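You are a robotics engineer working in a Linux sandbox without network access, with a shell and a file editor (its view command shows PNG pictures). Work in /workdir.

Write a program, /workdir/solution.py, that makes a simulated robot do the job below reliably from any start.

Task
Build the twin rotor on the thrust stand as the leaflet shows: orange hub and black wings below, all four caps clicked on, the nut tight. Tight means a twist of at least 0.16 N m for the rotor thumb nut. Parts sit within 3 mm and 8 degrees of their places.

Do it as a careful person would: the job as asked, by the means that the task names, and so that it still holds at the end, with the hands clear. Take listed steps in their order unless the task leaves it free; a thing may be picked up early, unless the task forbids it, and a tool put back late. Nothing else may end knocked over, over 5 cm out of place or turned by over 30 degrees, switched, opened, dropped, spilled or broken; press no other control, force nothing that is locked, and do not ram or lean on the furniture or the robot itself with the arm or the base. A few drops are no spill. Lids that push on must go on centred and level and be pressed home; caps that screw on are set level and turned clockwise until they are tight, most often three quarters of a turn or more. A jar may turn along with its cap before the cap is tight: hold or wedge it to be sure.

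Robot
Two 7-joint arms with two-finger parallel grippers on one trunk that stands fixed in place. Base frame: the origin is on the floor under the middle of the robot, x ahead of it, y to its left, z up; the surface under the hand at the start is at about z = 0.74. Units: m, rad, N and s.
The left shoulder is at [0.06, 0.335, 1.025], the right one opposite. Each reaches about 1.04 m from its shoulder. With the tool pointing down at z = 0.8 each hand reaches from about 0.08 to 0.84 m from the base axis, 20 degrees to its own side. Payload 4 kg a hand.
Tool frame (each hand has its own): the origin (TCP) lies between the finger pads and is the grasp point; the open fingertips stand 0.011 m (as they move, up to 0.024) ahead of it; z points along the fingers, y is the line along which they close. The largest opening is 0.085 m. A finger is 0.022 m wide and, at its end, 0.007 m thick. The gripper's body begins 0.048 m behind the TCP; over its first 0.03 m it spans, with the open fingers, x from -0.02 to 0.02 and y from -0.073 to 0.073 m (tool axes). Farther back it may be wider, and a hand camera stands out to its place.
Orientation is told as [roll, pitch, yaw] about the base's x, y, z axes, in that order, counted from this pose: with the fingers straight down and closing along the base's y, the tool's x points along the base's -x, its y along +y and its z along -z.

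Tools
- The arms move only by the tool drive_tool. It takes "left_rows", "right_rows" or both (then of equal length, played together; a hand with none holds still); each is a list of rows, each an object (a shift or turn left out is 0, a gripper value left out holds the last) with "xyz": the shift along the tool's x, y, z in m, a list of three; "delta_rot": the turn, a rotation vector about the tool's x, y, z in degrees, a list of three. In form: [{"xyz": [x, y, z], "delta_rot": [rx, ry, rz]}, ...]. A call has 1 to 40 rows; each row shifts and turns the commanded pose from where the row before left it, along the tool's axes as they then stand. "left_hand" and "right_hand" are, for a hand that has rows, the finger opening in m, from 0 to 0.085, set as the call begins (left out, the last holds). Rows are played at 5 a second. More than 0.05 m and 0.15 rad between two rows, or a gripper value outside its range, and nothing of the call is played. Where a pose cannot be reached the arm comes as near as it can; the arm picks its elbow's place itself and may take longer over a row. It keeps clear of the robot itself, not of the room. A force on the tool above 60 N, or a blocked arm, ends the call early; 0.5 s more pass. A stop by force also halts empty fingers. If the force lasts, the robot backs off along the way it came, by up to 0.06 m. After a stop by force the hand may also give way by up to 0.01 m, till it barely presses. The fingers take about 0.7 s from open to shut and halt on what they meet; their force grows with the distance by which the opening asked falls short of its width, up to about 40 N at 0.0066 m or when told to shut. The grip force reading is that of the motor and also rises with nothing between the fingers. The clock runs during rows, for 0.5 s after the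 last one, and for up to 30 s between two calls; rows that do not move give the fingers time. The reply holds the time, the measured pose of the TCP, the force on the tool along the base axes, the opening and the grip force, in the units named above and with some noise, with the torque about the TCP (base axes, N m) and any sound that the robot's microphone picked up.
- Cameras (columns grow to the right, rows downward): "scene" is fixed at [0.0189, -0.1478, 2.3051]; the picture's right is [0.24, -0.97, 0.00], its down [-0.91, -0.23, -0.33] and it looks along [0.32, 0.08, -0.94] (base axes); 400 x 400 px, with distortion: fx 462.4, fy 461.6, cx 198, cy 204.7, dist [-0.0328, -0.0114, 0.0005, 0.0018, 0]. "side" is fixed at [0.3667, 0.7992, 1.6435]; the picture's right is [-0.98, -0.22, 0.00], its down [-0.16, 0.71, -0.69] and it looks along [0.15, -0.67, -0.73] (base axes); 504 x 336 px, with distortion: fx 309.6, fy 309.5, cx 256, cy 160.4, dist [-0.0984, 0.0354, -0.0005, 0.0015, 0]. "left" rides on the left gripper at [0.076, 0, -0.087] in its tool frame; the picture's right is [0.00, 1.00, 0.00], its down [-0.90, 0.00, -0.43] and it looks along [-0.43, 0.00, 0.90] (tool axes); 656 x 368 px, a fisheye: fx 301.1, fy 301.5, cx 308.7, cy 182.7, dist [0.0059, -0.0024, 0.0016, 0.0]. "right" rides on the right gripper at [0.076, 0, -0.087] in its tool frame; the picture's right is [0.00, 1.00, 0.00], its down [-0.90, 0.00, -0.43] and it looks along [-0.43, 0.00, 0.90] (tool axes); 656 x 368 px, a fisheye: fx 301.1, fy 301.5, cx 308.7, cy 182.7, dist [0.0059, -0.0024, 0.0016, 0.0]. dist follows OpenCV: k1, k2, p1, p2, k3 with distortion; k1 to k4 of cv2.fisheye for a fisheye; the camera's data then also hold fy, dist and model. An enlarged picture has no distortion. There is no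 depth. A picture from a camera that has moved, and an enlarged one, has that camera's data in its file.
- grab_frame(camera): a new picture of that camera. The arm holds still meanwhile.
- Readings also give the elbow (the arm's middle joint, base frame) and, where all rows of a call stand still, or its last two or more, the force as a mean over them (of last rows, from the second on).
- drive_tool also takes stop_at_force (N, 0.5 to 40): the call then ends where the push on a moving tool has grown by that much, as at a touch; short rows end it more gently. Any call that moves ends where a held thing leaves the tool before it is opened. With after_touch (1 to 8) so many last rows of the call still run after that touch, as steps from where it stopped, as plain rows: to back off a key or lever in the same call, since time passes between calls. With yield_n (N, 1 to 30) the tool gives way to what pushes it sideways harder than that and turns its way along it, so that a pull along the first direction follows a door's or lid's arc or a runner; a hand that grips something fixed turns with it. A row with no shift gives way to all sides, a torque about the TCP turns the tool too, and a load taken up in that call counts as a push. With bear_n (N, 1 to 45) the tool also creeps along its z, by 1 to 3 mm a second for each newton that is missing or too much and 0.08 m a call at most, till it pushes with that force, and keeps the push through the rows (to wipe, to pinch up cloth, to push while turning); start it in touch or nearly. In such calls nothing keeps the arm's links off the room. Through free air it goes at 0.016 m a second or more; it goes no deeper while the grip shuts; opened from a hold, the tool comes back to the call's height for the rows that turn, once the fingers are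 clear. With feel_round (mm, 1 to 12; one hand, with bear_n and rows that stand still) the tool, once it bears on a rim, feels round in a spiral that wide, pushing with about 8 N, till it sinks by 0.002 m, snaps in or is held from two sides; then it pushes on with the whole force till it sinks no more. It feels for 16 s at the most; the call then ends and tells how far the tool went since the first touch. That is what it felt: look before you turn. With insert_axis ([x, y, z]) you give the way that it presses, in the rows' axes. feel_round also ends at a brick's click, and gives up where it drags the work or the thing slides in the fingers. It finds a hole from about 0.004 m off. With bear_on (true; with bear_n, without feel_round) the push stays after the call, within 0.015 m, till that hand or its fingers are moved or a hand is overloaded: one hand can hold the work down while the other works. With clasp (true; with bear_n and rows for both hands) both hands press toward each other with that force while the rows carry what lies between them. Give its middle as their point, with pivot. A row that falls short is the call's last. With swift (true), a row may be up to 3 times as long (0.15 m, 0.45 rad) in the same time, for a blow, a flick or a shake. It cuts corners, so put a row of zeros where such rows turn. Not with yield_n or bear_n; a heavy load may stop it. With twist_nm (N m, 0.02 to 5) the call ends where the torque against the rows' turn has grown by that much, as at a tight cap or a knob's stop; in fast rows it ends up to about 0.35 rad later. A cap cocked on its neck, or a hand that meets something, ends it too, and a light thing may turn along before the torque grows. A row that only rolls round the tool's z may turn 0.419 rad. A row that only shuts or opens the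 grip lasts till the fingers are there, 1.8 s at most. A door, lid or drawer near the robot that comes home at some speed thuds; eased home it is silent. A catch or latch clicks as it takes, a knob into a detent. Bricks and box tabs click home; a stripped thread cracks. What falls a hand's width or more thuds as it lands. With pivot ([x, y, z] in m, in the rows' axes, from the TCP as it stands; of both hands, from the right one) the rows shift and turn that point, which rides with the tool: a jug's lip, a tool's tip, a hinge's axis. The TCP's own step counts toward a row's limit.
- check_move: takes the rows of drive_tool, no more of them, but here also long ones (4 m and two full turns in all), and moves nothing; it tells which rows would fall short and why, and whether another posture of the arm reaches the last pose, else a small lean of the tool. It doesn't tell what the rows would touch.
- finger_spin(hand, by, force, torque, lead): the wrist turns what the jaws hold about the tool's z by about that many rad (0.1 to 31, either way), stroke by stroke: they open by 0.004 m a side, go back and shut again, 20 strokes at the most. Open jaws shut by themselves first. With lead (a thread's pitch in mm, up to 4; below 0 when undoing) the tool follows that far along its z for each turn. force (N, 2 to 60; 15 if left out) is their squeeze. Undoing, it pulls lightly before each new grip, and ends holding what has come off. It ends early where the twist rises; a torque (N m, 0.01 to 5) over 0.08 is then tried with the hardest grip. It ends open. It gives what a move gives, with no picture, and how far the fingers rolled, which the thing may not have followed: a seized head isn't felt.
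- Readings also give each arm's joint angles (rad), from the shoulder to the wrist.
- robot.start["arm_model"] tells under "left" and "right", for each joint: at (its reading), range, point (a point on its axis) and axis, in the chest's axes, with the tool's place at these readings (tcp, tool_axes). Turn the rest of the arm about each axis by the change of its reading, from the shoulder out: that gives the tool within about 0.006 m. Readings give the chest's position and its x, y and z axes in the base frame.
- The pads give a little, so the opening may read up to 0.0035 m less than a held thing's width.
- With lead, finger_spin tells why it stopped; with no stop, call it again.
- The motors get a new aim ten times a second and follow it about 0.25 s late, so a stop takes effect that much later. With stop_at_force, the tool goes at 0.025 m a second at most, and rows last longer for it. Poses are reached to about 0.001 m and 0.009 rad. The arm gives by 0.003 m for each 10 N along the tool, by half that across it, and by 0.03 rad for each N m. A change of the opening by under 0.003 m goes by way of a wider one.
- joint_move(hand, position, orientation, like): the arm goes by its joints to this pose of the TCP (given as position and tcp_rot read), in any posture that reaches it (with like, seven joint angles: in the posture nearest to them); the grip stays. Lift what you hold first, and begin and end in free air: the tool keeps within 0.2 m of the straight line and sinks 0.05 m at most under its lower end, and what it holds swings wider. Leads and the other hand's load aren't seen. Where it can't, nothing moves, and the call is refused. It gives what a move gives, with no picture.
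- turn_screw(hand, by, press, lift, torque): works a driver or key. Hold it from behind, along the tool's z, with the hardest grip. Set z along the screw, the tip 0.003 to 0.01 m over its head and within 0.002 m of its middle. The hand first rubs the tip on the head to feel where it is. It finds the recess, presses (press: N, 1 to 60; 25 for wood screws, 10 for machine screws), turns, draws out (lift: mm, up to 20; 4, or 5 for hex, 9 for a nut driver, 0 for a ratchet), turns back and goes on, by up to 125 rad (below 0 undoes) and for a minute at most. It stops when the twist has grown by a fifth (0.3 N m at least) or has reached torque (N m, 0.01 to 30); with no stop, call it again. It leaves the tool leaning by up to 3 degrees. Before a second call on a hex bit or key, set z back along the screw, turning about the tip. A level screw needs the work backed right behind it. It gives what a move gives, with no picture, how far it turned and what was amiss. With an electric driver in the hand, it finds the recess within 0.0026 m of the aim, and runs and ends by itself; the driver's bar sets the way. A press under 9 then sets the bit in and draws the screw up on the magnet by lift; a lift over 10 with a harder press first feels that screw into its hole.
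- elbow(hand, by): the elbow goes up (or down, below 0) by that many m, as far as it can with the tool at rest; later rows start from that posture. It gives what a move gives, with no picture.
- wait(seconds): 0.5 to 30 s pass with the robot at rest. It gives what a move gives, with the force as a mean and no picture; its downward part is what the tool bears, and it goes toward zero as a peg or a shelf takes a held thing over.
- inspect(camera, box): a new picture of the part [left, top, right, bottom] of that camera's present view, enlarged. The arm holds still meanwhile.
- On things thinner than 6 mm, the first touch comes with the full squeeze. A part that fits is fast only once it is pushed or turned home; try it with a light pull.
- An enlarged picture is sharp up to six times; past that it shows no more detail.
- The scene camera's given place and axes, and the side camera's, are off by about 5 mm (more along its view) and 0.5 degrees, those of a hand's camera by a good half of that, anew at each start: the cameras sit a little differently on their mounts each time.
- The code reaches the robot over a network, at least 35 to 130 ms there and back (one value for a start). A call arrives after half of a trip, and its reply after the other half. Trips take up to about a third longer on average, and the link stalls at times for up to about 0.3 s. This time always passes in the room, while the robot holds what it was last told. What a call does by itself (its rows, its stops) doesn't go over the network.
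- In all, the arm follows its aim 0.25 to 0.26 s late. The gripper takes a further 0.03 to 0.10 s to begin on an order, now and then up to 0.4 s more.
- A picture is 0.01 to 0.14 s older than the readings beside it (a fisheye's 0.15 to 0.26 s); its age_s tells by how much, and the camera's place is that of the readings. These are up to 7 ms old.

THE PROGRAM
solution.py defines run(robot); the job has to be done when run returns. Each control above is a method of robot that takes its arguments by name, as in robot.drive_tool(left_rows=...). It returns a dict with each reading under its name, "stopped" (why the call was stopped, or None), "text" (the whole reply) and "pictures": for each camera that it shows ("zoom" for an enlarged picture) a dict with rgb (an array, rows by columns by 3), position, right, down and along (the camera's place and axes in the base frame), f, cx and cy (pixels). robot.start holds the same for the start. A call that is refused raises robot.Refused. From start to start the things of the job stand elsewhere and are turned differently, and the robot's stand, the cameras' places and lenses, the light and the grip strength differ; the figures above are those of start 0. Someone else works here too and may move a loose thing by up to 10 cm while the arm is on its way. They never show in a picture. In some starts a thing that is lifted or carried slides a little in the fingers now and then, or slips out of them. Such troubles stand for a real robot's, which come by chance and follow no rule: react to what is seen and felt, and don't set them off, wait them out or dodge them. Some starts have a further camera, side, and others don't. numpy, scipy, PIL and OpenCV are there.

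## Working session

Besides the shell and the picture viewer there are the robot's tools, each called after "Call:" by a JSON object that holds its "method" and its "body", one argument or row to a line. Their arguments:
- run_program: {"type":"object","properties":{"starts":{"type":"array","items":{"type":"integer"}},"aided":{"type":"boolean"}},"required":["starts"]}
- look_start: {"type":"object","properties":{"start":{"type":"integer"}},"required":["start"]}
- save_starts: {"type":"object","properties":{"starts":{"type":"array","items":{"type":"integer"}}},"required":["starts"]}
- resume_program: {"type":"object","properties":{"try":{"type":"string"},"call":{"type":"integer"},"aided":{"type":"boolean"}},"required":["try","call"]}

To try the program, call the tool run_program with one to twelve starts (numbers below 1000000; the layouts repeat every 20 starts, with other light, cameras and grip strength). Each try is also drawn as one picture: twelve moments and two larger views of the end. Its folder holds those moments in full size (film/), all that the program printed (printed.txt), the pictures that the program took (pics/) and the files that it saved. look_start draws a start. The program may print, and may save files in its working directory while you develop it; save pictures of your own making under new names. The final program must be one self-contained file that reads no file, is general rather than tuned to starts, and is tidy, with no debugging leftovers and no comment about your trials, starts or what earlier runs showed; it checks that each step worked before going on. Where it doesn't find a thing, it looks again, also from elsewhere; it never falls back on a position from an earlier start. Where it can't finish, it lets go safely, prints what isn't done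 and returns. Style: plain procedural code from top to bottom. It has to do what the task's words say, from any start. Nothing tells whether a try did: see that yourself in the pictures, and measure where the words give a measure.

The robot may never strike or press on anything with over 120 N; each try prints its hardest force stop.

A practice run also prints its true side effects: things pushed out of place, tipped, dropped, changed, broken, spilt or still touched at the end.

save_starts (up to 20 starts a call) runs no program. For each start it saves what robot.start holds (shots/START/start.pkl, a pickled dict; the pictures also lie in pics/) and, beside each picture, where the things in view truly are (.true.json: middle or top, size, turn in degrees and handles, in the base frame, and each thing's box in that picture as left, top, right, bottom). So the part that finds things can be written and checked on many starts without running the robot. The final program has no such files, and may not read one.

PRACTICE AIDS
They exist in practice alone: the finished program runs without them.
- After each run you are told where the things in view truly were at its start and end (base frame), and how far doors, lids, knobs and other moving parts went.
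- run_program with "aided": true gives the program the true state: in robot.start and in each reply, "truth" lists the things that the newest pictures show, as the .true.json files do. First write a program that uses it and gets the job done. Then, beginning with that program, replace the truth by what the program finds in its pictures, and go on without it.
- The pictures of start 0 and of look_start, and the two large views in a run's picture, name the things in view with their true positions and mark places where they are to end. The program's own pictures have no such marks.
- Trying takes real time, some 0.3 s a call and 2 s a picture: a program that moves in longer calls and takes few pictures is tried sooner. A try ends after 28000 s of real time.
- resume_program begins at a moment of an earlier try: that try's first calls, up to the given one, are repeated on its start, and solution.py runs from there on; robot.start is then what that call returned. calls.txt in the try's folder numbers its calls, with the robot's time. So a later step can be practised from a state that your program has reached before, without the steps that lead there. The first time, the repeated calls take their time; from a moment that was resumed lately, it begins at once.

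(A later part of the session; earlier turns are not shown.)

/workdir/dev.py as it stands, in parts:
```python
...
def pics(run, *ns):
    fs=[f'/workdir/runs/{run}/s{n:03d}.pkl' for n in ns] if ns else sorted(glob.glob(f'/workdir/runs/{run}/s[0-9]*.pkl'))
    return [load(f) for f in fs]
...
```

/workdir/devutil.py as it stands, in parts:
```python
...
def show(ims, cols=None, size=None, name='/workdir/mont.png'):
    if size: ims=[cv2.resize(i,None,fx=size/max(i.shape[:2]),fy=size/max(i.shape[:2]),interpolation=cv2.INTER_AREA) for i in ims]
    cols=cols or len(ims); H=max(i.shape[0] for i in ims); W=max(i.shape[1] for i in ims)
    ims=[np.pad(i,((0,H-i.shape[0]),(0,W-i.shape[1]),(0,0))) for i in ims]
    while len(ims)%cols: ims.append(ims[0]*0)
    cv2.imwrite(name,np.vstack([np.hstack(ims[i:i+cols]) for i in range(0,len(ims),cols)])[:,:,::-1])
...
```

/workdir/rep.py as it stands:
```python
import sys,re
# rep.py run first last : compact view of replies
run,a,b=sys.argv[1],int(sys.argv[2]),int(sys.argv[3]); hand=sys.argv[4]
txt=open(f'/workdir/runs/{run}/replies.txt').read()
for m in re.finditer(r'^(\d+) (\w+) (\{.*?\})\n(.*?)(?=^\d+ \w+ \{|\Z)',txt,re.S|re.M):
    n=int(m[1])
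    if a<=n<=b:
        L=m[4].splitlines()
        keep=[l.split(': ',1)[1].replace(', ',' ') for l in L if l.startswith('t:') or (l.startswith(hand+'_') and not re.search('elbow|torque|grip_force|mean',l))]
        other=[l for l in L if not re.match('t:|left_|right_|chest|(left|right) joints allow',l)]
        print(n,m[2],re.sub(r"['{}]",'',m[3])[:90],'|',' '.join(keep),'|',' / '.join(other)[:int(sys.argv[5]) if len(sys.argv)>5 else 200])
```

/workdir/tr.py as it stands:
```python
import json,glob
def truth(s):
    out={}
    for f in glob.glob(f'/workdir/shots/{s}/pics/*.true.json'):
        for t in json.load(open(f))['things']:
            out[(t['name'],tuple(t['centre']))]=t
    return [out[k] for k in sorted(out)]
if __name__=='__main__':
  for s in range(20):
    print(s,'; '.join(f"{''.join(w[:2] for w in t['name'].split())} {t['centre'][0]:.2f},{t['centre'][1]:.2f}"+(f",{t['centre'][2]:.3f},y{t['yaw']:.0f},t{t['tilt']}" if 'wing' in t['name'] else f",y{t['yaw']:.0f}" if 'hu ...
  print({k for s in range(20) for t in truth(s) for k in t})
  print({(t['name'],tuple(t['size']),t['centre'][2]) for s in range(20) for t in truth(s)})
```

```bash
cd /workdir; sed -n 92,120p runs/016_start15/detail.txt | cut -c1-260; sed -n 127,136p runs/016_start15/detail.txt | cut -c1-260
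```

```text
[726/1538 c268 #62]    hub [-0.2 -0.5 134.0 | -0.0 -0.0 -179.9] 0.67
[726/1538 c268 #62]    after [-0.2 -0.2 -0.6 | -0.0 -0.0 -0.1] 0.70
[733/1546 c270 #62] checkpoint 9
[733/1562 c272 #62] white wing right tilt -15 grip 6 cost 3.8 from [537.4 -256.9 741.3 | 0.0 2.2 157.5] to blue hub
[745/1573 c276 #64]    seen [537.1 -257.1 741.6 | 1.1 2.5 157.5] 0.91 moved [0.2 0.3 0.3 | 1.1 0.2 -0.0]
[751/1580 c278 #64]    shut 15.9 [-0.6 -0.1  0.5] 40.8 [0.1 -0.2 0.4 | -0.2 0.1 -0.3]
[758/1594 c281 #65]    held [0.1 0.3 0.0 | 0.0 -0.0 -0.6] 0.97 slid [0.4 0.3 -0.6 | 0.0 0.1 -0.6] 0.95 shift 0.10
[758/1594 c281 #65]    hub [-0.1 -0.3 134.0 | -0.0 0.0 180.0] 0.78
[765/1612 c283 #65]    lower to -3.0: [0.3 -0.0 0.3 | -0.2 0.2 0.1] [-0.7  0.4  4.8]  
[770/1622 c287 #66]    hub [-0.5 -0.1 134.0 | -0.0 0.0 -179.7] 0.72
[770/1622 c287 #66]    after [0.0 -0.0 0.5 | -0.0 1.2 -0.3] 0.86
[778/1630 c290 #66] checkpoint 10
[778/1631 c292 #66] white wing right tilt -25 grip 10 cost 5.3 from [625.7 -436.7 740.3 | 0.0 2.6 -41.2] to blue hub
[784/1642 c296 #68]    seen [625.5 -435.6 741.5 | -0.2 2.1 -41.2] 0.98 moved [-1.0 0.7 1.1 | -0.2 -0.5 0.0]
[791/1647 c298 #68]    shut 16.0 [ 0.2  0.5 -0.2] 41.1 [0.9 -0.4 -0.6 | 0.1 -0.1 0.2]
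[799/1661 c301 #69]    held [-0.0 -0.1 0.0 | -0.0 0.0 -0.3] 0.79 slid [-0.3 -0.2 1.4 | -0.1 2.6 -0.1] 0.97 shift 0.26
[799/1661 c301 #69]    hub [-0.0 -0.1 134.0 | -0.0 0.0 168.0] 0.83
[806/1675 c303 #69]    lower to -3.0: [0.8 0.4 12.7 | 0.3 -0.0 0.3] [-0.9  0.2 -0.1] STOP 
[809/1684 c305 #69]    lower to -3.0: [0.6 0.5 12.2 | 0.1 -0.2 0.4] [-0.2 -0.6  1.1] STOP 
[812/1693 c307 #69]    lower to -3.0: [0.7 0.8 11.0 | 0.3 0.1 0.3] [ 0.2 -2.   1.3] STOP 
[815/1701 c309 #69]    lower to -3.0: [0.9 0.3 11.9 | 0.2 -0.1 0.3] [0.1 0.2 0.7] STOP 
[819/1709 c311 #69]    lower to -3.0: [0.7 0.4 11.4 | 0.4 0.1 0.3] [ 0.3 -0.1  2.9] STOP 
[822/1718 c313 #69]    lower to -3.0: [0.6 0.2 10.7 | 0.5 -0.1 0.2] [ 2.2 -0.1  1.7] STOP 
[825/1728 c315 #69]    lower to -3.0: [0.3 0.1 7.3 | 0.1 -0.1 0.2] [ 1.  -0.9 -0.8] STOP 
[829/1733 c317 #69]    lower to -3.0: [-0.4 0.1 -1.4 | -0.1 0.1 0.3] [-0.5 -0.6 -0.8]  
[831/1736 c318 #69]    squared by 12.0
[835/1743 c321 #70]    hub [-0.0 0.0 134.0 | -0.0 0.0 169.4] 0.48
[835/1743 c321 #70]    after [-0.0 -0.0 -0.2 | 0.0 0.0 0.4] 0.06
[840/1751 c324 #71]    hub [-0.1 -0.0 134.0 | -0.0 0.0 -162.2] 0.48
[884/1833 c353 #83] leaflet 0.81 [824. 320.]; rest 0.96 [635. 295.]; rest 0.82 [ 635. -255.]; white wing 0.94 [696. -58.]; cap 0.93 [785. 228.]; cap 0.91 [ 773. -218.]; panel 0.81 [631. 490.]; nut 0.62 [390. 230.]
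[884/1844 c355 #83] white wing right tilt +25 grip 4 cost 7.1 from [696.3 -58.5 739.6 | 0.0 1.7 97.2] to blue hub
[903/1854 c359 #85]    seen [695.6 -59.1 743.0 | -0.5 2.9 96.8] 0.92 moved [-0.7 0.8 3.3 | -0.4 1.2 -0.5]
[909/1860 c361 #85]    shut 16.1 [ 0.  -1.1  0.4] 40.4 [-0.7 0.2 -0.5 | -0.1 -0.1 -0.1]
[925/1882 c365 #86]    held [-0.0 0.5 -0.1 | 0.0 -0.1 -0.3] 0.86 slid [0.8 0.5 -0.8 | 0.2 -0.3 -0.3] 0.89 shift 0.08
[925/1882 c365 #86]    hub [0.2 0.3 134.0 | -0.0 0.0 162.9] 0.53
[932/1896 c367 #86]    lower to -3.0: [1.3 0.8 2.8 | 0.2 -0.1 -0.0] [ 2.2 -1.1  6.6]  
[937/1909 c371 #87]    hub [0.2 0.1 134.0 | -0.0 0.0 171.6] 0.64
[937/1909 c371 #87]    after [-0.0 -0.0 0.1 | -0.0 -0.1 0.2] 0.00
[944/1922 c374 #88]    hub [0.0 -0.2 134.0 | -0.0 -0.0 162.3] 0.47
```

```bash
cd /workdir; cat devutil.py; python rep.py 016_start15 298 321 left 160; python rep.py 016_start15 298 321 right 160 | head -3
```

```text
def overlay(model, place, picture, screens=(), colour=(0,255,0), im=None):
    im = picture['image'].copy() if im is None else im
    pts, _ = visible_edges(model, place, picture, screens)
    for u, v in pixels(picture, carried(place, pts)):
        cv2.circle(im, (int(round(u*16)), int(round(v*16))), 14, colour, -1, cv2.LINE_AA, 4)
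    return im
def show(ims, cols=None, size=None, name='/workdir/mont.png'):
    if size: ims=[cv2.resize(i,None,fx=size/max(i.shape[:2]),fy=size/max(i.shape[:2]),interpolation=cv2.INTER_AREA) for i in ims]
    cols=cols or len(ims); H=max(i.shape[0] for i in ims); W=max(i.shape[1] for i in ims)
    ims=[np.pad(i,((0,H-i.shape[0]),(0,W-i.shape[1]),(0,0))) for i in ims]
    while len(ims)%cols: ims.append(ims[0]*0)
    cv2.imwrite(name,np.vstack([np.hstack(ims[i:i+cols]) for i in range(0,len(ims),cols)])[:,:,::-1])
def fmt(T):
    return '[%.1f %.1f %.1f | %.1f %.1f %.1f]' % (*(T[:3,3]*1000), *Rotation.from_matrix(T[:3,:3]).as_euler('xyz',degrees=True))
def topview(things, title=''):
    S=things[0]['place']; im=np.full((420,620,3),150,np.uint8)
    COL={'motor':(120,60,0),'cap':(255,0,0),'nut':(255,220,0),'panel':(100,30,30),'orange hub':(255,120,0),'blue hub':(0,0,255),'black wing':(0,0,0),'white wing':(255,255,255),'spacer':(0,200,200),'rest':(200,160,90),'stand':(70,70,70),'leaflet':(230,230,200)}
    for t in sorted(things,key=lambda t:t['kind'] not in FURNITURE):
        if t['kind']=='wall': continue
        for so in SHAPES[t['kind']]['bulk']:
            p=carried(t['place'],skin([so],.004))-S[:3,3]
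            uv=np.c_[310-p[:,1]*520,230-p[:,0]*650*.8]
            cv2.fillConvexPoly(im,cv2.convexHull((uv*16).astype(np.int32)),COL[t['kind']],cv2.LINE_AA,4)
    cv2.putText(im,title,(5,20),0,.6,(0,0,0),2)
    return im
298 drive_tool right_rows: 3, right_hand: 0.0 | 790.7 [0.4202 0.5508 1.0789] [0.0 0.003 2.597] [-0.1 -0.6 -1.2] 0.0305 [-0.525 0.265 0.04 1.442 -0.014 1.435 1.11] | 
299 drive_tool right_rows: 17 | 794.6 [0.4202 0.5507 1.0789] [0.0 0.003 2.597] [0.1 -0.4 0.0] 0.0305 [-0.525 0.265 0.04 1.442 -0.014 1.435 1.11] | 
300 drive_tool right_rows: 18 | 798.8 [0.4202 0.5508 1.0789] [0.0 0.003 2.597] [0.5 -1.0 0.8] 0.0305 [-0.525 0.265 0.04 1.442 -0.014 1.435 1.11] | 
301 inspect camera: right, box: [171, 136, 402, 368] |  | 2.32 times; it has an f, cx and cy of its own
302 drive_tool right_rows: 6 | 801.1 [0.4201 0.5508 1.079] [0.0 0.003 2.597] [-0.1 1.4 1.2] 0.0305 [-0.525 0.265 0.04 1.442 -0.014 1.435 1.11] | 
303 drive_tool right_rows: 23, stop_at_force: 10 | 805.5 [0.4202 0.5508 1.0789] [0.0 0.003 2.597] [-0.7 0.0 0.0] 0.0305 [-0.525 0.265 0.04 1.442 -0.014 1.435 1.11] | stopped in row 19 (right hand): the force on the tool changed by as much as was asked; the commanded pose now lies on the row's line, as far along as the tool g
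304 drive_tool right_rows: 2 | 806.4 [0.4202 0.5508 1.0789] [0.0 0.003 2.597] [-0.3 0.1 -0.3] 0.0305 [-0.525 0.265 0.04 1.442 -0.014 1.435 1.11] | 
305 drive_tool right_rows: 13, stop_at_force: 10 | 808.9 [0.4201 0.5508 1.079] [0.0 0.003 2.597] [0.5 0.0 0.3] 0.0305 [-0.525 0.265 0.04 1.442 -0.014 1.435 1.11] | stopped in row 9 (right hand): the force on the tool changed by as much as was asked; the commanded pose now lies on the row's line, as far along as the tool go
306 drive_tool right_rows: 2 | 809.8 [0.4202 0.5508 1.0789] [0.0 0.003 2.597] [0.0 -0.5 0.2] 0.0305 [-0.525 0.265 0.04 1.442 -0.014 1.435 1.11] | 
307 drive_tool right_rows: 13, stop_at_force: 10 | 812.1 [0.4201 0.5508 1.079] [0.0 0.003 2.597] [0.6 -0.4 0.1] 0.0305 [-0.525 0.265 0.04 1.442 -0.014 1.435 1.11] | stopped in row 9 (right hand): the force on the tool changed by as much as was asked; the commanded pose now lies on the row's line, as far along as the tool go
308 drive_tool right_rows: 2 | 813.1 [0.4202 0.5508 1.0789] [0.0 0.003 2.597] [0.1 -0.7 -0.3] 0.0305 [-0.525 0.265 0.04 1.442 -0.014 1.435 1.11] | 
309 drive_tool right_rows: 12, stop_at_force: 10 | 815.3 [0.4201 0.5507 1.079] [0.0 0.003 2.597] [0.2 0.3 0.2] 0.0305 [-0.525 0.265 0.04 1.442 -0.014 1.435 1.11] | stopped in row 8 (right hand): the force on the tool changed by as much as was asked; the commanded pose now lies on the row's line, as far along as the tool go
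310 drive_tool right_rows: 2 | 816.3 [0.4202 0.5508 1.0789] [0.0 0.003 2.597] [0.2 0.7 0.6] 0.0305 [-0.525 0.265 0.04 1.442 -0.014 1.435 1.11] | 
311 drive_tool right_rows: 12, stop_at_force: 10 | 818.6 [0.4202 0.5508 1.0789] [0.0 0.003 2.597] [-1.2 -0.4 0.4] 0.0305 [-0.525 0.265 0.04 1.442 -0.014 1.435 1.11] | stopped in row 9 (right hand): the force on the tool changed by as much as was asked; the commanded pose now lies on the row's line, as far along as the tool go
312 drive_tool right_rows: 2 | 819.6 [0.4202 0.5508 1.0789] [0.0 0.003 2.597] [-0.8 -1.1 0.4] 0.0305 [-0.525 0.265 0.04 1.442 -0.014 1.435 1.11] | 
313 drive_tool right_rows: 12, stop_at_force: 10 | 821.8 [0.4201 0.5508 1.0789] [0.0 0.003 2.597] [0.0 0.3 0.1] 0.0305 [-0.525 0.265 0.04 1.442 -0.014 1.435 1.11] | stopped in row 8 (right hand): the force on the tool changed by as much as was asked; the commanded pose now lies on the row's line, as far along as the tool go
314 drive_tool right_rows: 2 | 822.7 [0.4202 0.5507 1.0789] [0.0 0.003 2.597] [-0.2 0.1 -0.4] 0.0305 [-0.525 0.265 0.04 1.442 -0.014 1.435 1.11] | 
315 drive_tool right_rows: 12, stop_at_force: 10 | 825.3 [0.4202 0.5508 1.079] [0.0 0.003 2.597] [-0.4 -0.5 0.2] 0.0305 [-0.525 0.265 0.04 1.442 -0.014 1.435 1.11] | stopped in row 10 (right hand): the force on the tool changed by as much as was asked; the commanded pose now lies on the row's line, as far along as the tool g
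316 drive_tool right_rows: 2 | 826.3 [0.4202 0.5508 1.0789] [0.0 0.003 2.597] [-0.6 -0.2 -0.4] 0.0305 [-0.525 0.265 0.04 1.442 -0.014 1.435 1.11] | 
317 drive_tool right_rows: 10, stop_at_force: 10 | 828.9 [0.4202 0.5508 1.0789] [0.0 0.003 2.597] [-0.1 0.0 0.8] 0.0305 [-0.525 0.265 0.04 1.442 -0.014 1.435 1.11] | 
318 drive_tool right_rows: 8 | 831.0 [0.4201 0.5508 1.0789] [0.0 0.003 2.597] [-0.7 0.7 0.1] 0.0305 [-0.525 0.265 0.042 1.442 -0.014 1.435 1.11] | 
319 drive_tool right_rows: 3, right_hand: 0.024 | 832.4 [0.4202 0.5508 1.0789] [0.0 0.003 2.597] [-0.1 0.0 0.3] 0.0305 [-0.525 0.265 0.04 1.442 -0.014 1.435 1.11] | 
320 drive_tool right_rows: 9 | 834.8 [0.4202 0.5507 1.0789] [0.0 0.003 2.597] [-0.8 0.9 -0.2] 0.0305 [-0.525 0.265 0.04 1.442 -0.014 1.435 1.11] | 
321 inspect camera: right, box: [141, 140, 369, 368] |  | 2.26 times; it has an f, cx and cy of its own
298 drive_tool right_rows: 3, right_hand: 0.0 | 790.7 [0.6417 -0.4493 0.7716] [-0.002 0.398 2.419] [0.2 0.5 -0.2] 0.016 [0.119 0.836 0.321 1.7 0.005 0.309 -0.663] | 
299 drive_tool right_rows: 17 | 794.6 [0.4806 -0.2495 1.071] [0.005 0.003 2.421] [-0.2 -0.5 0.4] 0.016 [0.393 0.284 0.279 1.449 -0.072 1.421 -0.836] | 
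300 drive_tool right_rows: 18 | 798.8 [0.6537 -0.004 0.9395] [0.002 0.438 -3.14] [-0.2 -0.2 -0.5] 0.016 [0.723 0.719 0.209 1.258 0.141 0.813 -0.667] | 
```

```bash
cd /workdir; cat > t.py <<'E'
exec(open('dev.py').read())
P=pics('016_start15',65,66,69,70,71,87)
show([p['image'] for p in P],3,520)
E
python t.py; python rep.py 016_start15 287 290 right;python rep.py 016_start15 299 320 right 10
```

```text
287 inspect camera: right, box: [137, 62, 386, 312] |  | 2.18 times; it has an f, cx and cy of its own
288 drive_tool right_rows: 8 | 772.5 [0.48 -0.2502 1.0706] [-0.004 0.005 -3.138] [0.7 0.0 -0.6] 0.0234 [0.826 0.353 0.929 1.473 -0.286 1.45 0.11] | 
289 drive_tool right_rows: 7 | 774.4 [0.4198 -0.5505 1.0801] [-0.003 0.002 -2.599] [-0.2 -0.5 0.4] 0.0234 [0.08 0.333 0.908 1.457 -0.265 1.48 1.368] | 
290 joint_move hand: right, position: [0.42, -0.55, 1.08], orientation: [0.0, 0.0, -2.6], like: [-0.55182 | 777.5 [0.4199 -0.5502 1.0796] [-0.003 0.0 -2.601] [-0.6 -0.5 0.9] 0.0234 [-0.536 0.267 0.024 1.435 -0.009 1.443 1.101] | 
299 drive_tool right_rows: 17 | 794.6 [0.4806 -0.2495 1.071] [0.005 0.003 2.421] [-0.2 -0.5 0.4] 0.016 [0.393 0.284 0.279 1.449 -0.072 1.421 -0.836] | 
300 drive_tool right_rows: 18 | 798.8 [0.6537 -0.004 0.9395] [0.002 0.438 -3.14] [-0.2 -0.2 -0.5] 0.016 [0.723 0.719 0.209 1.258 0.141 0.813 -0.667] | 
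301 inspect camera: right, box: [171, 136, 402, 368] |  | 2.32 times
302 drive_tool right_rows: 6 | 801.1 [0.6542 0.0097 0.9405] [-0.004 0.436 2.941] [0.8 -0.4 0.5] 0.016 [0.806 0.784 0.298 1.14 0.129 0.941 -0.885] | 
303 drive_tool right_rows: 23, stop_at_force: 10 | 805.5 [0.655 0.01 0.9236] [-0.007 0.435 2.939] [-0.9 0.2 -0.1] 0.016 [0.803 0.799 0.295 1.162 0.127 0.901 -0.892] | stopped in
304 drive_tool right_rows: 2 | 806.4 [0.6547 0.0096 0.9276] [-0.007 0.435 2.939] [1.2 -0.1 0.4] 0.016 [0.803 0.794 0.295 1.159 0.127 0.909 -0.888] | 
305 drive_tool right_rows: 13, stop_at_force: 10 | 808.9 [0.6547 0.0103 0.9231] [-0.003 0.438 2.941] [-0.2 -0.6 1.1] 0.016 [0.808 0.801 0.3 1.164 0.131 0.897 -0.895] | stopped in
306 drive_tool right_rows: 2 | 809.8 [0.6544 0.0098 0.9264] [-0.003 0.438 2.939] [0.4 -0.5 -0.1] 0.016 [0.808 0.796 0.3 1.162 0.131 0.904 -0.895] | 
307 drive_tool right_rows: 13, stop_at_force: 10 | 812.1 [0.6559 0.0102 0.9218] [-0.007 0.433 2.939] [0.2 -2.0 1.3] 0.016 [0.801 0.803 0.295 1.161 0.127 0.899 -0.892] | stopped in
308 drive_tool right_rows: 2 | 813.1 [0.6532 0.0105 0.926] [0.0 0.44 2.943] [-0.1 -0.1 -0.8] 0.016 [0.813 0.796 0.302 1.164 0.134 0.906 -0.897] | 
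309 drive_tool right_rows: 12, stop_at_force: 10 | 815.3 [0.6541 0.0102 0.9228] [-0.005 0.436 2.939] [0.1 0.2 0.7] 0.016 [0.808 0.799 0.298 1.168 0.131 0.897 -0.897] | stopped in
310 drive_tool right_rows: 2 | 816.3 [0.6545 0.0108 0.9262] [-0.005 0.436 2.939] [-0.2 0.8 0.2] 0.016 [0.806 0.798 0.298 1.157 0.131 0.908 -0.895] | 
311 drive_tool right_rows: 12, stop_at_force: 10 | 818.6 [0.6551 0.0109 0.9222] [-0.008 0.433 2.938] [0.3 -0.1 2.9] 0.016 [0.803 0.803 0.295 1.161 0.127 0.899 -0.894] | stopped in
312 drive_tool right_rows: 2 | 819.6 [0.6538 0.0088 0.9252] [-0.002 0.439 2.941] [-0.6 0.1 -0.5] 0.016 [0.81 0.796 0.302 1.168 0.134 0.901 -0.897] | 
313 drive_tool right_rows: 12, stop_at_force: 10 | 821.8 [0.6545 0.0088 0.9216] [-0.011 0.436 2.935] [2.2 -0.1 1.7] 0.016 [0.805 0.798 0.297 1.176 0.129 0.887 -0.897] | stopped in
314 drive_tool right_rows: 2 | 822.7 [0.6551 0.0095 0.9247] [0.003 0.436 2.941] [-0.2 -0.2 0.7] 0.016 [0.808 0.805 0.3 1.152 0.133 0.915 -0.895] | 
315 drive_tool right_rows: 12, stop_at_force: 10 | 825.3 [0.6564 0.0095 0.9182] [-0.003 0.436 2.938] [1.0 -0.9 -0.8] 0.016 [0.805 0.808 0.298 1.166 0.131 0.89 -0.899] | stopped in
316 drive_tool right_rows: 2 | 826.3 [0.6519 0.0106 0.9234] [0.0 0.433 2.941] [-0.5 0.9 -0.1] 0.016 [0.81 0.799 0.298 1.164 0.131 0.908 -0.899] | 
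317 drive_tool right_rows: 10, stop_at_force: 10 | 828.9 [0.6519 0.0106 0.9094] [0.0 0.433 2.941] [-0.5 -0.6 -0.8] 0.016 [0.812 0.813 0.3 1.183 0.133 0.876 -0.908] | 
318 drive_tool right_rows: 8 | 831.0 [0.6545 0.0199 0.9109] [0.002 0.433 -3.14] [-0.2 0.6 -0.2] 0.016 [0.749 0.784 0.208 1.225 0.143 0.794 -0.707] | 
319 drive_tool right_rows: 3, right_hand: 0.024 | 832.4 [0.6545 0.0199 0.9109] [0.002 0.433 -3.14] [-0.5 0.4 -0.8] 0.0236 [0.749 0.784 0.208 1.225 0.143 0.794 -0.707] | 
320 drive_tool right_rows: 9 | 834.8 [0.6541 -0.0148 0.9425] [0.002 0.438 2.941] [-0.2 0.1 0.1] 0.0236 [0.78 0.747 0.293 1.203 0.141 0.906 -0.866] | 
```

View /workdir/mont.png

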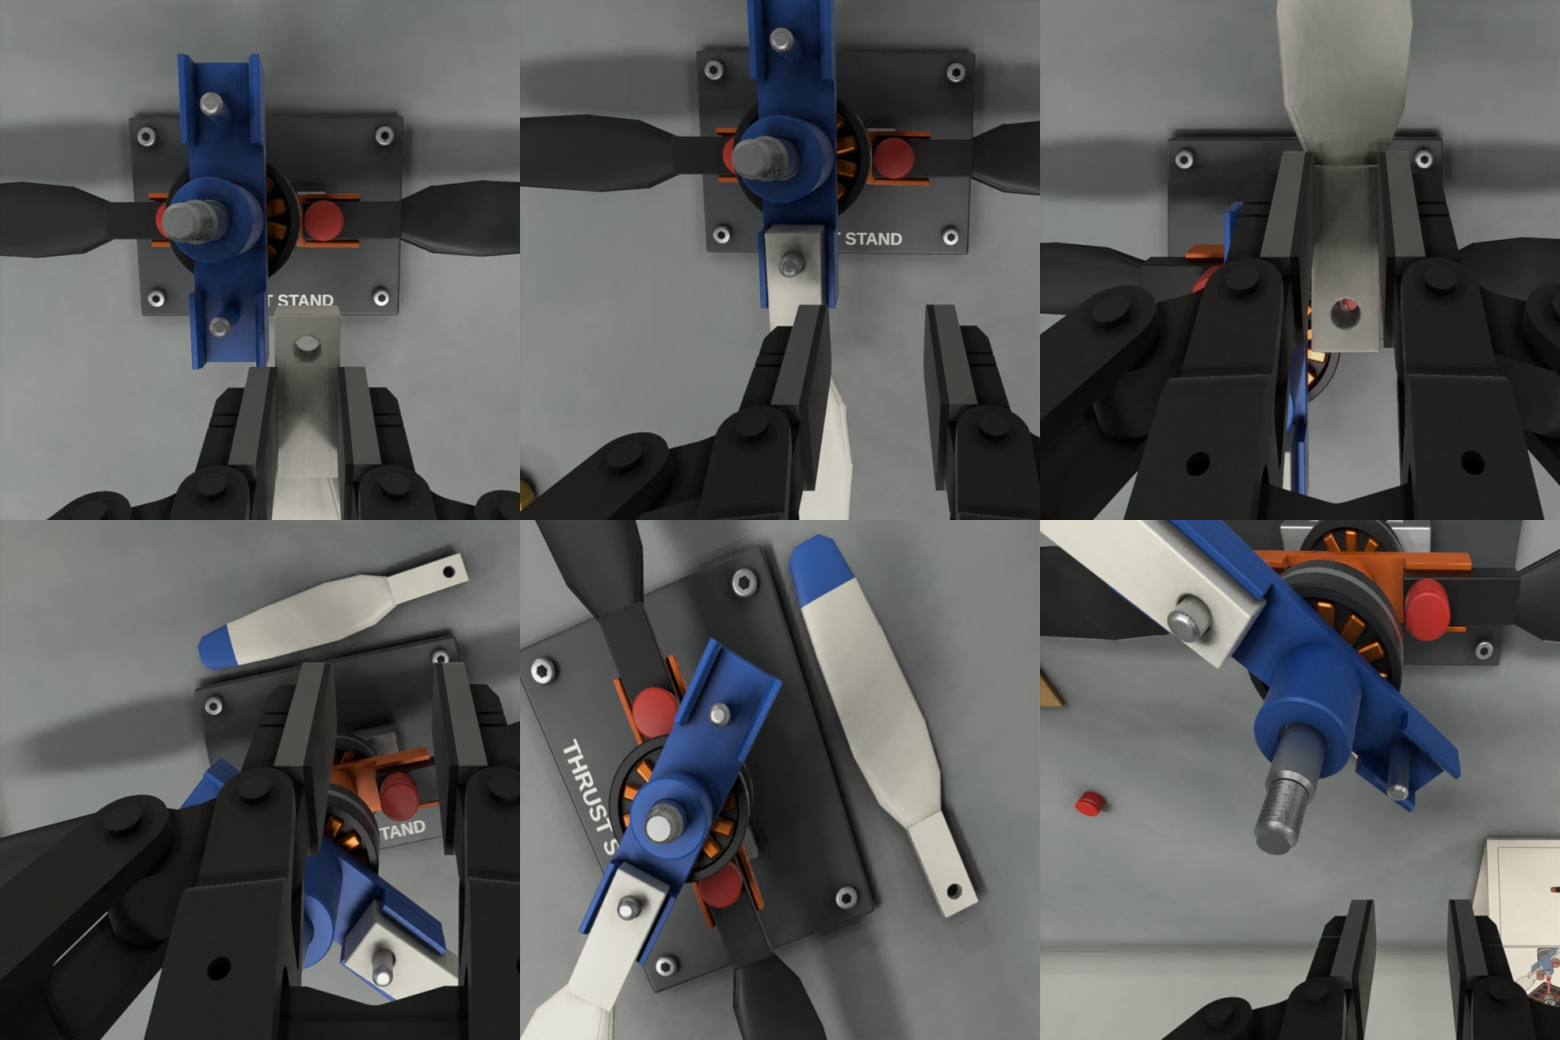

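```bash
cd /workdir; for s in 5 10 12 15 16; do echo "== $s"; grep -B4 -A3 "SETBACK" runs/016_start$s/detail.txt | grep -v "^--" | cut -c1-200 | awk '/SETBACK|tilt/' | head -24; done
```

```text
== 5
[184/359 c68 #23] orange hub left tilt +38 grip 19 cost 4.3 from [495.3 394.3 739.6 | 0.0 -0.0 -0.9] to stand
[208/408 c74 #24]    SETBACK stopped in row 16 (left hand): the held thing left the tool
[322/818 c126 #44] orange hub right tilt +38 grip 15 cost 3.0 from [572.7 279.0 740.1 | 0.0 0.0 84.5] to stand
[360/831 c128 #45]    SETBACK it isn't where it was
[470/1220 c177 #65] orange hub left tilt +38 grip 15 cost 3.0 from [571.8 267.0 740.0 | -0.0 -0.0 84.9] to stand
[506/1229 c179 #66]    SETBACK it isn't where it was
[618/1567 c230 #86] orange hub left tilt -38 grip 35 cost 3.1 from [573.7 279.3 740.1 | 0.0 0.0 86.5] to stand
[653/1573 c232 #87]    SETBACK it isn't where it was
[752/1803 c281 #107] orange hub left tilt +38 grip 16 cost 3.3 from [558.6 286.9 740.0 | 0.0 0.0 58.8] to stand
[788/1810 c283 #108]    SETBACK it isn't where it was
[895/2078 c334 #128] orange hub right tilt -38 grip 35 cost 3.0 from [565.7 269.1 739.9 | -0.0 0.0 86.8] to stand
[931/2087 c336 #129]    SETBACK it isn't where it was
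[1036/2395 c385 #149] orange hub right tilt -50 grip 40 cost 3.2 from [565.9 274.6 740.0 | -0.0 -0.0 86.8] to stand
[1072/2406 c387 #150]    SETBACK it isn't where it was
[1178/2694 c438 #170] orange hub left tilt -38 grip 36 cost 3.3 from [573.0 298.0 740.1 | -0.0 -0.0 89.7] to stand
[1212/2701 c440 #171]    SETBACK it isn't where it was
[1317/2950 c489 #191] orange hub right tilt +38 grip 17 cost 3.2 from [562.2 260.1 740.1 | 0.0 -0.0 116.9] to stand
[1355/2959 c491 #192]    SETBACK it isn't where it was
[1469/3223 c542 #212] orange hub right tilt -38 grip 37 cost 3.3 from [572.7 279.6 740.1 | 0.0 0.0 84.8] to stand
[1504/3231 c544 #213]    SETBACK it isn't where it was
[1601/3478 c593 #233] orange hub left tilt +38 grip 18 cost 3.6 from [563.8 298.3 739.9 | -0.0 -0.0 48.1] to stand
[1637/3486 c595 #234]    SETBACK it isn't where it was
[1740/3725 c646 #254] orange hub left tilt -38 grip 38 cost 3.7 from [569.9 308.7 740.0 | -0.0 -0.0 72.2] to stand
[1774/3732 c648 #255]    SETBACK it isn't where it was
== 10
[302/752 c111 #36] black wing left tilt +15 grip 0 cost 4.2 from [520.0 496.4 740.2 | 0.0 2.6 178.8] to orange hub
[334/790 c118 #38]    SETBACK stopped in row 10 (left hand): the held thing left the tool
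[445/1154 c168 #58] black wing left tilt +15 grip 0 cost 4.3 from [515.9 436.4 739.6 | 0.0 2.4 170.4] to orange hub
[498/1196 c177 #61]    SETBACK it has slid too far in the fingers
[694/1620 c251 #85] black wing left tilt +15 grip 0 cost 4.7 from [452.3 530.9 739.9 | 0.0 3.0 -0.3] to orange hub
[710/1637 c258 #87]    SETBACK stopped in row 10 (left hand): the held thing left the tool
[814/1882 c307 #107] black wing left tilt +15 grip 0 cost 4.4 from [474.4 573.1 740.1 | 0.0 2.7 -46.4] to orange hub
[1559/3199 c533 #146]    SETBACK the arm fell short
[1646/3358 c582 #166]    SETBACK no way to it is found
[1749/3523 c630 #186]    SETBACK no way to it is found
[1841/3670 c676 #206]    SETBACK no way to it is found
== 12
[288/619 c101 #27] black wing left tilt +15 grip 0 cost 4.9 from [374.0 260.3 740.5 | -0.0 2.1 89.0] to orange hub
[312/640 c105 #29]    SETBACK it isn't where it was
[354/816 c132 #39] black wing left tilt +15 grip 0 cost 4.9 from [374.2 260.3 740.6 | -0.0 2.2 89.0] to orange hub
[391/831 c136 #41]    SETBACK it isn't where it was
[503/1224 c187 #61] white wing right tilt -15 grip 17 cost 3.4 from [549.6 -118.7 746.2 | 0.0 2.6 -63.6] to TABLE [450.0 170.0 740.0 | 0.0 0.0 90.0]
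[833/1745 c314 #80] spacer right tilt -38 grip 7 cost 3.4 from [486.6 124.3 739.7 | 0.0 -0.0 0.0] to stand
[840/1752 c316 #81]    SETBACK it isn't where it was
[884/1849 c344 #91] spacer right tilt +38 grip 3 cost 3.4 from [488.0 188.8 739.9 | -0.0 0.0 0.0] to stand
== 15
[568/1221 c204 #45] motor left tilt -38 grip 7 cost 2.9 from [762.0 286.7 740.0 | -0.0 -0.0 0.0] to stand
[581/1242 c209 #46]    SETBACK stopped in row 9 (left hand): the held thing left the tool
[624/1371 c237 #56] motor left tilt +38 grip 3 cost 2.9 from [750.2 297.3 740.0 | -0.0 -0.0 0.0] to stand
[844/1760 c328 #73]    SETBACK it doesn't show in its place
[884/1844 c355 #83] white wing right tilt +25 grip 4 cost 7.1 from [696.3 -58.5 739.6 | 0.0 1.7 97.2] to blue hub
[946/1934 c378 #90]    SETBACK it doesn't show in its place
[1040/2143 c428 #110]    SETBACK no way to it is found
[1150/2382 c474 #130]    SETBACK no way to it is found
[1265/2603 c522 #150]    SETBACK no way to it is found
== 16
[276/562 c101 #28] motor left tilt -15 grip 5 cost 1.7 from [670.8 252.7 739.9 | -0.0 -0.0 0.0] to TABLE [490.0 -250.0 740.0 | 0.0 0.0 0.0]
[303/590 c106 #29]    SETBACK stopped in row 8 (left hand): the held thing left the tool
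[345/801 c134 #39] motor left tilt -25 grip 6 cost 1.8 from [669.7 252.9 739.8 | -0.0 -0.0 0.0] to TABLE [490.0 -250.0 740.0 | 0.0 0.0 0.0]
[450/994 c158 #41] black wing left tilt +15 grip 0 cost 4.2 from [450.5 208.4 740.1 | -0.0 2.6 89.8] to orange hub
[485/1021 c165 #43]    SETBACK stopped in row 14 (left hand): the held thing left the tool
[526/1229 c192 #53] black wing left tilt +15 grip 0 cost 4.4 from [515.6 344.7 740.5 | -0.0 2.9 85.7] to orange hub
[597/1318 c209 #57]    SETBACK no way to it is found
[641/1447 c237 #67] black wing left tilt +15 grip 0 cost 5.9 from [577.7 174.0 750.3 | -0.0 6.6 81.2] to orange hub
[851/1741 c315 #82] motor left tilt -38 grip 7 cost 2.9 from [487.9 -250.9 739.8 | -0.0 -0.0 0.0] to stand
[866/1757 c320 #83]    SETBACK stopped in row 9 (left hand): the held thing left the tool
[909/1849 c347 #93] motor right tilt +38 grip 3 cost 2.9 from [485.6 -239.1 739.7 | -0.0 0.0 0.0] to stand
[943/1867 c352 #94]    SETBACK stopped in row 16 (right hand): the held thing left the tool
[985/1974 c380 #104] motor right tilt -38 grip 7 cost 2.9 from [473.7 -283.2 739.7 | -0.0 -0.0 0.0] to stand
[1212/2426 c471 #122] cap right tilt -15 grip 5 cost 3.6 from [554.0 -254.7 739.9 | -0.0 0.0 0.0] to blue hub
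[1227/2451 c476 #123]    SETBACK stopped in row 12 (right hand): the held thing left the tool
[1267/2543 c504 #133] cap left tilt +0 grip 0 cost 3.3 from [471.9 -185.5 740.0 | 0.0 -0.0 0.0] to blue hub
```

```bash
cd /workdir; python rep.py 016_start5 71 74 left 300; python rep.py 016_start10 117 118 left 300;python rep.py 016_start10 257 258 left 300; python rep.py 016_start15 208 209 left 300; for a in "105 106 left" "164 165 left" "319 320 left" "351 352 right" "475 476 right"; do python rep.py 016_start16 $a 300; done; sed -n '/c101/,/c136/p' runs/016_start12/detail.txt | cut -c1-300; sed -n '/c158/,/c243/p' runs/016_start16/detail.txt | cut -c1-250;  sed -n '/c168/,/c251/p' runs/016_start10/detail.txt | cut -c1-250
```

```text
71 drive_tool left_rows: 19, stop_at_force: 7 | 197.9 [0.4872 0.4016 0.7811] [0.003 -0.665 -0.714] [-0.7 0.4 -0.3] 0.0342 [-0.401 0.757 0.283 2.22 -1.613 0.831 -0.305] | 
72 drive_tool left_rows: 3, left_hand: 0.0 | 199.4 [0.4873 0.4015 0.7814] [0.005 -0.665 -0.716] [0.1 -0.1 0.9] 0.0217 [-0.401 0.757 0.283 2.22 -1.614 0.831 -0.302] | 
73 drive_tool left_rows: 16 | 204.4 [0.4796 0.2511 1.0682] [0.0 0.002 -0.714] [0.3 0.4 0.2] 0.0217 [0.646 0.307 0.646 1.47 -0.183 1.424 -2.426] | 
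74 drive_tool left_rows: 40 | 208.0 [0.4802 0.25 1.0695] [-0.005 0.0 -2.656] [0.3 -0.4 -0.2] 0.0 [0.387 0.284 0.274 1.452 -0.073 1.417 -0.599] | heard: thud / stopped in row 16 (left hand): the held thing left the tool; the commanded pose is now the measured one
117 drive_tool left_rows: 3, left_hand: 0.0 | 331.2 [0.4992 0.4958 0.7701] [-0.004 -0.311 -0.021] [-0.2 -0.2 1.1] 0.016 [-0.545 0.679 -0.12 2.068 -0.511 0.143 -2.161] | 
118 drive_tool left_rows: 17 | 333.8 [0.485 0.4981 0.9044] [0.0 -0.322 -0.021] [-0.2 -1.4 1.0] 0.0 [-0.419 0.353 0.084 2.002 -0.368 0.534 -2.334] | stopped in row 10 (left hand): the held thing left the tool; the commanded pose is now the measured one
257 drive_tool left_rows: 3, left_hand: 0.0 | 706.9 [0.4723 0.53 0.7713] [-0.003 -0.295 3.138] [-0.6 -0.4 1.1] 0.0159 [-0.382 0.874 -0.005 1.503 0.133 1.04 0.298] | 
258 drive_tool left_rows: 18 | 709.5 [0.4891 0.5288 0.9053] [-0.007 -0.286 3.137] [-0.4 0.2 3.3] 0.0 [-0.372 0.707 -0.01 1.337 0.117 1.367 0.332] | stopped in row 10 (left hand): the held thing left the tool; the commanded pose is now the measured one
208 drive_tool left_rows: 3, left_hand: 0.0 | 579.0 [0.754 0.291 0.7672] [-0.002 0.663 2.618] [0.4 0.8 0.0] 0.0429 [-0.34 1.016 -0.403 1.536 -0.654 0.136 1.361] | 
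209 drive_tool left_rows: 17 | 581.3 [0.7234 0.306 0.8266] [0.007 0.66 2.623] [-3.6 -0.1 -7.7] 0.0003 [-0.368 0.853 -0.368 1.634 -0.703 0.225 1.368] | stopped in row 9 (left hand): the held thing left the tool; the commanded pose is now the measured one
105 drive_tool left_rows: 3, left_hand: 0.0 | 300.8 [0.6682 0.2542 0.7678] [0.0 0.263 2.355] [0.0 0.1 0.2] 0.0427 [-0.021 0.899 -0.094 1.456 -0.188 0.604 0.904] | 
106 drive_tool left_rows: 16 | 302.8 [0.6613 0.261 0.823] [-0.002 0.265 2.355] [-0.2 -0.1 -0.6] 0.0003 [-0.035 0.798 -0.094 1.457 -0.178 0.702 0.888] | stopped in row 8 (left hand): the held thing left the tool; the commanded pose is now the measured one
164 drive_tool left_rows: 3, left_hand: 0.0 | 481.6 [0.4499 0.2297 0.7701] [0.0 -0.319 -1.578] [0.2 0.5 0.9] 0.016 [-0.037 0.682 -0.058 2.047 -0.628 0.496 -1.002] | 
165 drive_tool left_rows: 14 | 484.9 [0.4631 0.2473 1.0398] [0.003 -0.15 -1.576] [0.8 0.1 0.4] 0.0004 [0.18 0.243 0.12 1.611 -0.187 1.281 -1.578] | heard: thud / stopped in row 14 (left hand): the held thing left the tool; the commanded pose is now the measured one
319 drive_tool left_rows: 3, left_hand: 0.0 | 864.1 [0.4847 -0.2434 0.7673] [0.0 0.667 2.095] [0.1 -0.3 0.8] 0.044 [0.805 0.963 -0.141 1.571 0.161 -0.045 0.038] | 
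320 drive_tool left_rows: 22 | 866.4 [0.4711 -0.2204 0.8557] [-0.005 0.69 2.091] [2.4 -1.4 4.4] 0.0001 [0.766 0.763 -0.183 1.674 0.161 0.031 0.038] | stopped in row 9 (left hand): the held thing left the tool; the commanded pose is now the measured one
351 drive_tool right_rows: 3, right_hand: 0.0 | 938.4 [0.4859 -0.2495 0.7665] [-0.002 -0.663 1.571] [0.2 0.0 -0.7] 0.0438 [-0.145 0.859 0.164 1.894 -1.031 0.934 -0.442] | 
352 drive_tool right_rows: 16 | 942.6 [0.481 -0.2511 1.0709] [0.002 -0.002 1.574] [-0.2 -0.4 0.9] 0.0 [0.408 0.284 0.312 1.449 -0.089 1.422 -1.662] | heard: thud / stopped in row 16 (right hand): the held thing left the tool; the commanded pose is now the measured one
475 drive_tool right_rows: 3, right_hand: 0.0 | 1223.9 [0.5523 -0.2551 0.7682] [-0.002 0.263 3.138] [-0.8 -0.3 -0.6] 0.016 [0.244 0.703 0.099 1.958 -0.087 0.222 -0.098] | 
476 drive_tool right_rows: 13 | 1226.9 [0.5378 -0.2541 0.9978] [-0.004 0.267 3.142] [0.0 0.2 0.5] 0.0001 [0.314 0.283 0.169 1.724 -0.012 0.874 -0.15] | stopped in row 12 (right hand): the held thing left the tool; the commanded pose is now the measured one
[288/619 c101 #27] black wing left tilt +15 grip 0 cost 4.9 from [374.0 260.3 740.5 | -0.0 2.1 89.0] to orange hub
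[312/640 c105 #29]    seen [368.8 261.6 743.3 | 19.2 2.8 88.1] 0.50 moved [1.1 5.3 2.8 | 19.2 0.7 -1.0]
[312/640 c105 #29]    SETBACK it isn't where it was
[354/767 c130 #39] leaflet 0.63 [681. 414.]; rest 0.91 [586. 346.]; rest 0.83 [ 585. -204.]; black wing 0.84 [528. 315.]; black wing 0.44 [374. 260.]; cap 0.98 [641. 460.]; cap 0.98 [382. 200.]; cap 0.96 [ 449. -348.]; cap 0.91 [ 746. -131.]; spacer 0.75 [487. 124.]; motor 0.58 [519. -63.]; blue hub
[354/816 c132 #39] black wing left tilt +15 grip 0 cost 4.9 from [374.2 260.3 740.6 | -0.0 2.2 89.0] to orange hub
[391/831 c136 #41]    seen [368.5 261.3 742.3 | 17.5 2.9 87.9] 0.53 moved [0.8 5.6 1.7 | 17.5 0.7 -1.1]
[450/994 c158 #41] black wing left tilt +15 grip 0 cost 4.2 from [450.5 208.4 740.1 | -0.0 2.6 89.8] to orange hub
[476/1007 c162 #43]    seen [450.0 208.5 741.1 | 0.1 3.2 89.7] 0.98 moved [0.1 0.5 1.0 | 0.1 0.6 -0.0]
[482/1015 c164 #43]    shut 16.0 [0.2 0.5 0.9] 20.6 [0.0 -0.2 0.9 | 0.0 -0.1 0.1]
[485/1021 c165 #43]    SETBACK stopped in row 14 (left hand): the held thing left the tool
[526/1168 c190 #53] leaflet 0.81 [794. 437.]; rest 0.95 [635. 395.]; rest 0.81 [ 634. -154.]; black wing 0.86 [516. 345.]; black wing 0.66 [577. 174.]; cap 0.97 [523. 136.]; cap 0.95 [498. 541.]; cap 0.82 [ 554. -255.]; cap 0.72 [732. -98.]; spacer 0
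[526/1229 c192 #53] black wing left tilt +15 grip 0 cost 4.4 from [515.6 344.7 740.5 | -0.0 2.9 85.7] to orange hub
[563/1243 c196 #55]    seen [515.2 344.7 740.8 | -0.1 1.3 85.7] 0.89 moved [0.0 0.4 0.3 | -0.1 -1.6 0.0]
[569/1250 c198 #55]    shut 16.0 [-0.3  0.   0.5] 20.9 [-0.5 -0.0 1.2 | 0.2 -0.3 0.2]
[580/1279 c201 #56]    held [-0.0 0.0 0.0 | -0.0 0.1 -0.0] 0.91 slid [-0.6 -0.0 0.3 | -0.0 1.5 -0.2] 0.94 shift 0.34
[580/1279 c201 #56]    hub [-0.0 0.1 60.0 | -0.0 0.0 -89.2] 0.80
[587/1296 c203 #56]    lower to -3.0: [0.5 -0.0 1.6 | -0.0 -0.1 -0.1] [0.2 2.7 8.1]  
[592/1308 c207 #57]    hub [-0.3 0.0 60.0 | 0.0 0.0 -89.6] 0.66
[592/1308 c207 #57]    after [-0.1 -0.0 0.2 | -0.0 2.8 -0.2] 0.89
[597/1315 c209 #57] checkpoint 3
[597/1318 c209 #57]    SETBACK no way to it is found
[641/1423 c235 #67] leaflet 0.81 [794. 437.]; rest 0.95 [635. 395.]; rest 0.79 [ 634. -155.]; black wing 0.81 [578. 174.]; cap 0.97 [498. 541.]; cap 0.96 [523. 136.]; cap 0.87 [ 554. -255.]; cap 0.67 [732. -98.]; spacer 0.75 [532. -12.]; motor 0.76 [
[641/1447 c237 #67] black wing left tilt +15 grip 0 cost 5.9 from [577.7 174.0 750.3 | -0.0 6.6 81.2] to orange hub
[673/1460 c241 #69]    seen [576.8 174.7 752.6 | -0.5 8.2 80.9] 0.91 moved [0.3 1.1 2.4 | -0.5 1.6 -0.3]
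[680/1468 c243 #69]    shut 15.8 [ 0.3 -1.1 -1.2] 20.6 [0.5 -0.9 0.7 | 0.2 -0.1 -0.3]
[445/1154 c168 #58] black wing left tilt +15 grip 0 cost 4.3 from [515.9 436.4 739.6 | 0.0 2.4 170.4] to orange hub
[484/1169 c172 #60]    seen [516.6 436.1 739.9 | -1.0 2.2 170.4] 0.92 moved [-0.8 0.2 0.2 | -1.0 -0.2 -0.1]
[490/1176 c174 #60]    shut 16.0 [ 0.1 -0.2 -1.1] 33.4 [-0.3 1.2 0.7 | -0.1 -0.3 0.0]
[498/1196 c177 #61]    held [-0.1 0.1 0.1 | 0.0 0.0 -0.1] 0.52 slid [-3.4 0.2 -0.4 | 0.0 8.7 -0.1] 0.89 shift 1.80
[498/1196 c177 #61]    hub [-0.1 0.1 60.0 | -0.0 -0.0 89.2] 0.78
[498/1196 c177 #61]    SETBACK it has slid too far in the fingers
[512/1226 c181 #61]    lower to -5.0: [0.4 1.6 -2.0 | 0.3 -0.1 -0.3] [ 0.5 -0.1  0.9] STOP 
[556/1342 c207 #71] leaflet 0.74 [748. 444.]; rest 0.94 [585. 345.]; rest 0.93 [ 584. -205.]; black wing 0.89 [452. 531.]; black wing 0.58 [432. 184.]; cap 0.98 [705. 233.]; cap 0.96 [ 563. -387.]; cap 0.96 [714. 374.]; cap 0.93 [680.  63.]; spacer 0
[623/1525 c230 #81] leaflet 0.74 [748. 444.]; rest 0.97 [585. 345.]; rest 0.93 [ 585. -205.]; black wing 0.82 [452. 531.]; black wing 0.63 [432. 184.]; cap 0.97 [714. 374.]; cap 0.96 [680.  63.]; cap 0.95 [705. 233.]; cap 0.94 [ 563. -387.]; spacer 0
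[623/1563 c232 #81] black wing left tilt +25 grip 1 cost 4.8 from [431.6 184.0 735.2 | 0.0 0.8 106.0] to orange hub
[661/1575 c236 #83]    seen [430.8 184.0 740.9 | -0.8 3.0 105.9] 0.99 moved [0.1 0.8 5.7 | -0.8 2.2 -0.1]
[668/1581 c238 #83]    shut 16.2 [-1.3  0.2  0.3] 33.7 [0.3 0.1 -0.4 | -0.2 -0.0 0.0]
[675/1594 c241 #84]    held [0.0 0.3 -0.1 | -0.0 0.0 -0.8] 0.49 slid [-1.2 0.1 0.8 | 0.0 3.8 0.0] 0.99 shift 1.21
[675/1594 c241 #84]    hub [-0.1 -0.0 60.0 | -0.0 -0.0 89.0] 0.81
[682/1605 c243 #84]    lower to -3.0: [0.1 0.0 -0.1 | 0.0 0.3 0.1] [ 0.  -1.4  2.4]  
[686/1611 c246 #85]    hub [-0.1 -0.0 60.0 | -0.0 -0.0 89.5] 0.76
[686/1611 c246 #85]    after [-0.1 0.1 0.3 | -0.0 3.3 -0.6] 0.83
[694/1618 c249 #85] checkpoint 3
[694/1620 c251 #85] black wing left tilt +15 grip 0 cost 4.7 from [452.3 530.9 739.9 | 0.0 3.0 -0.3] to orange hub
```

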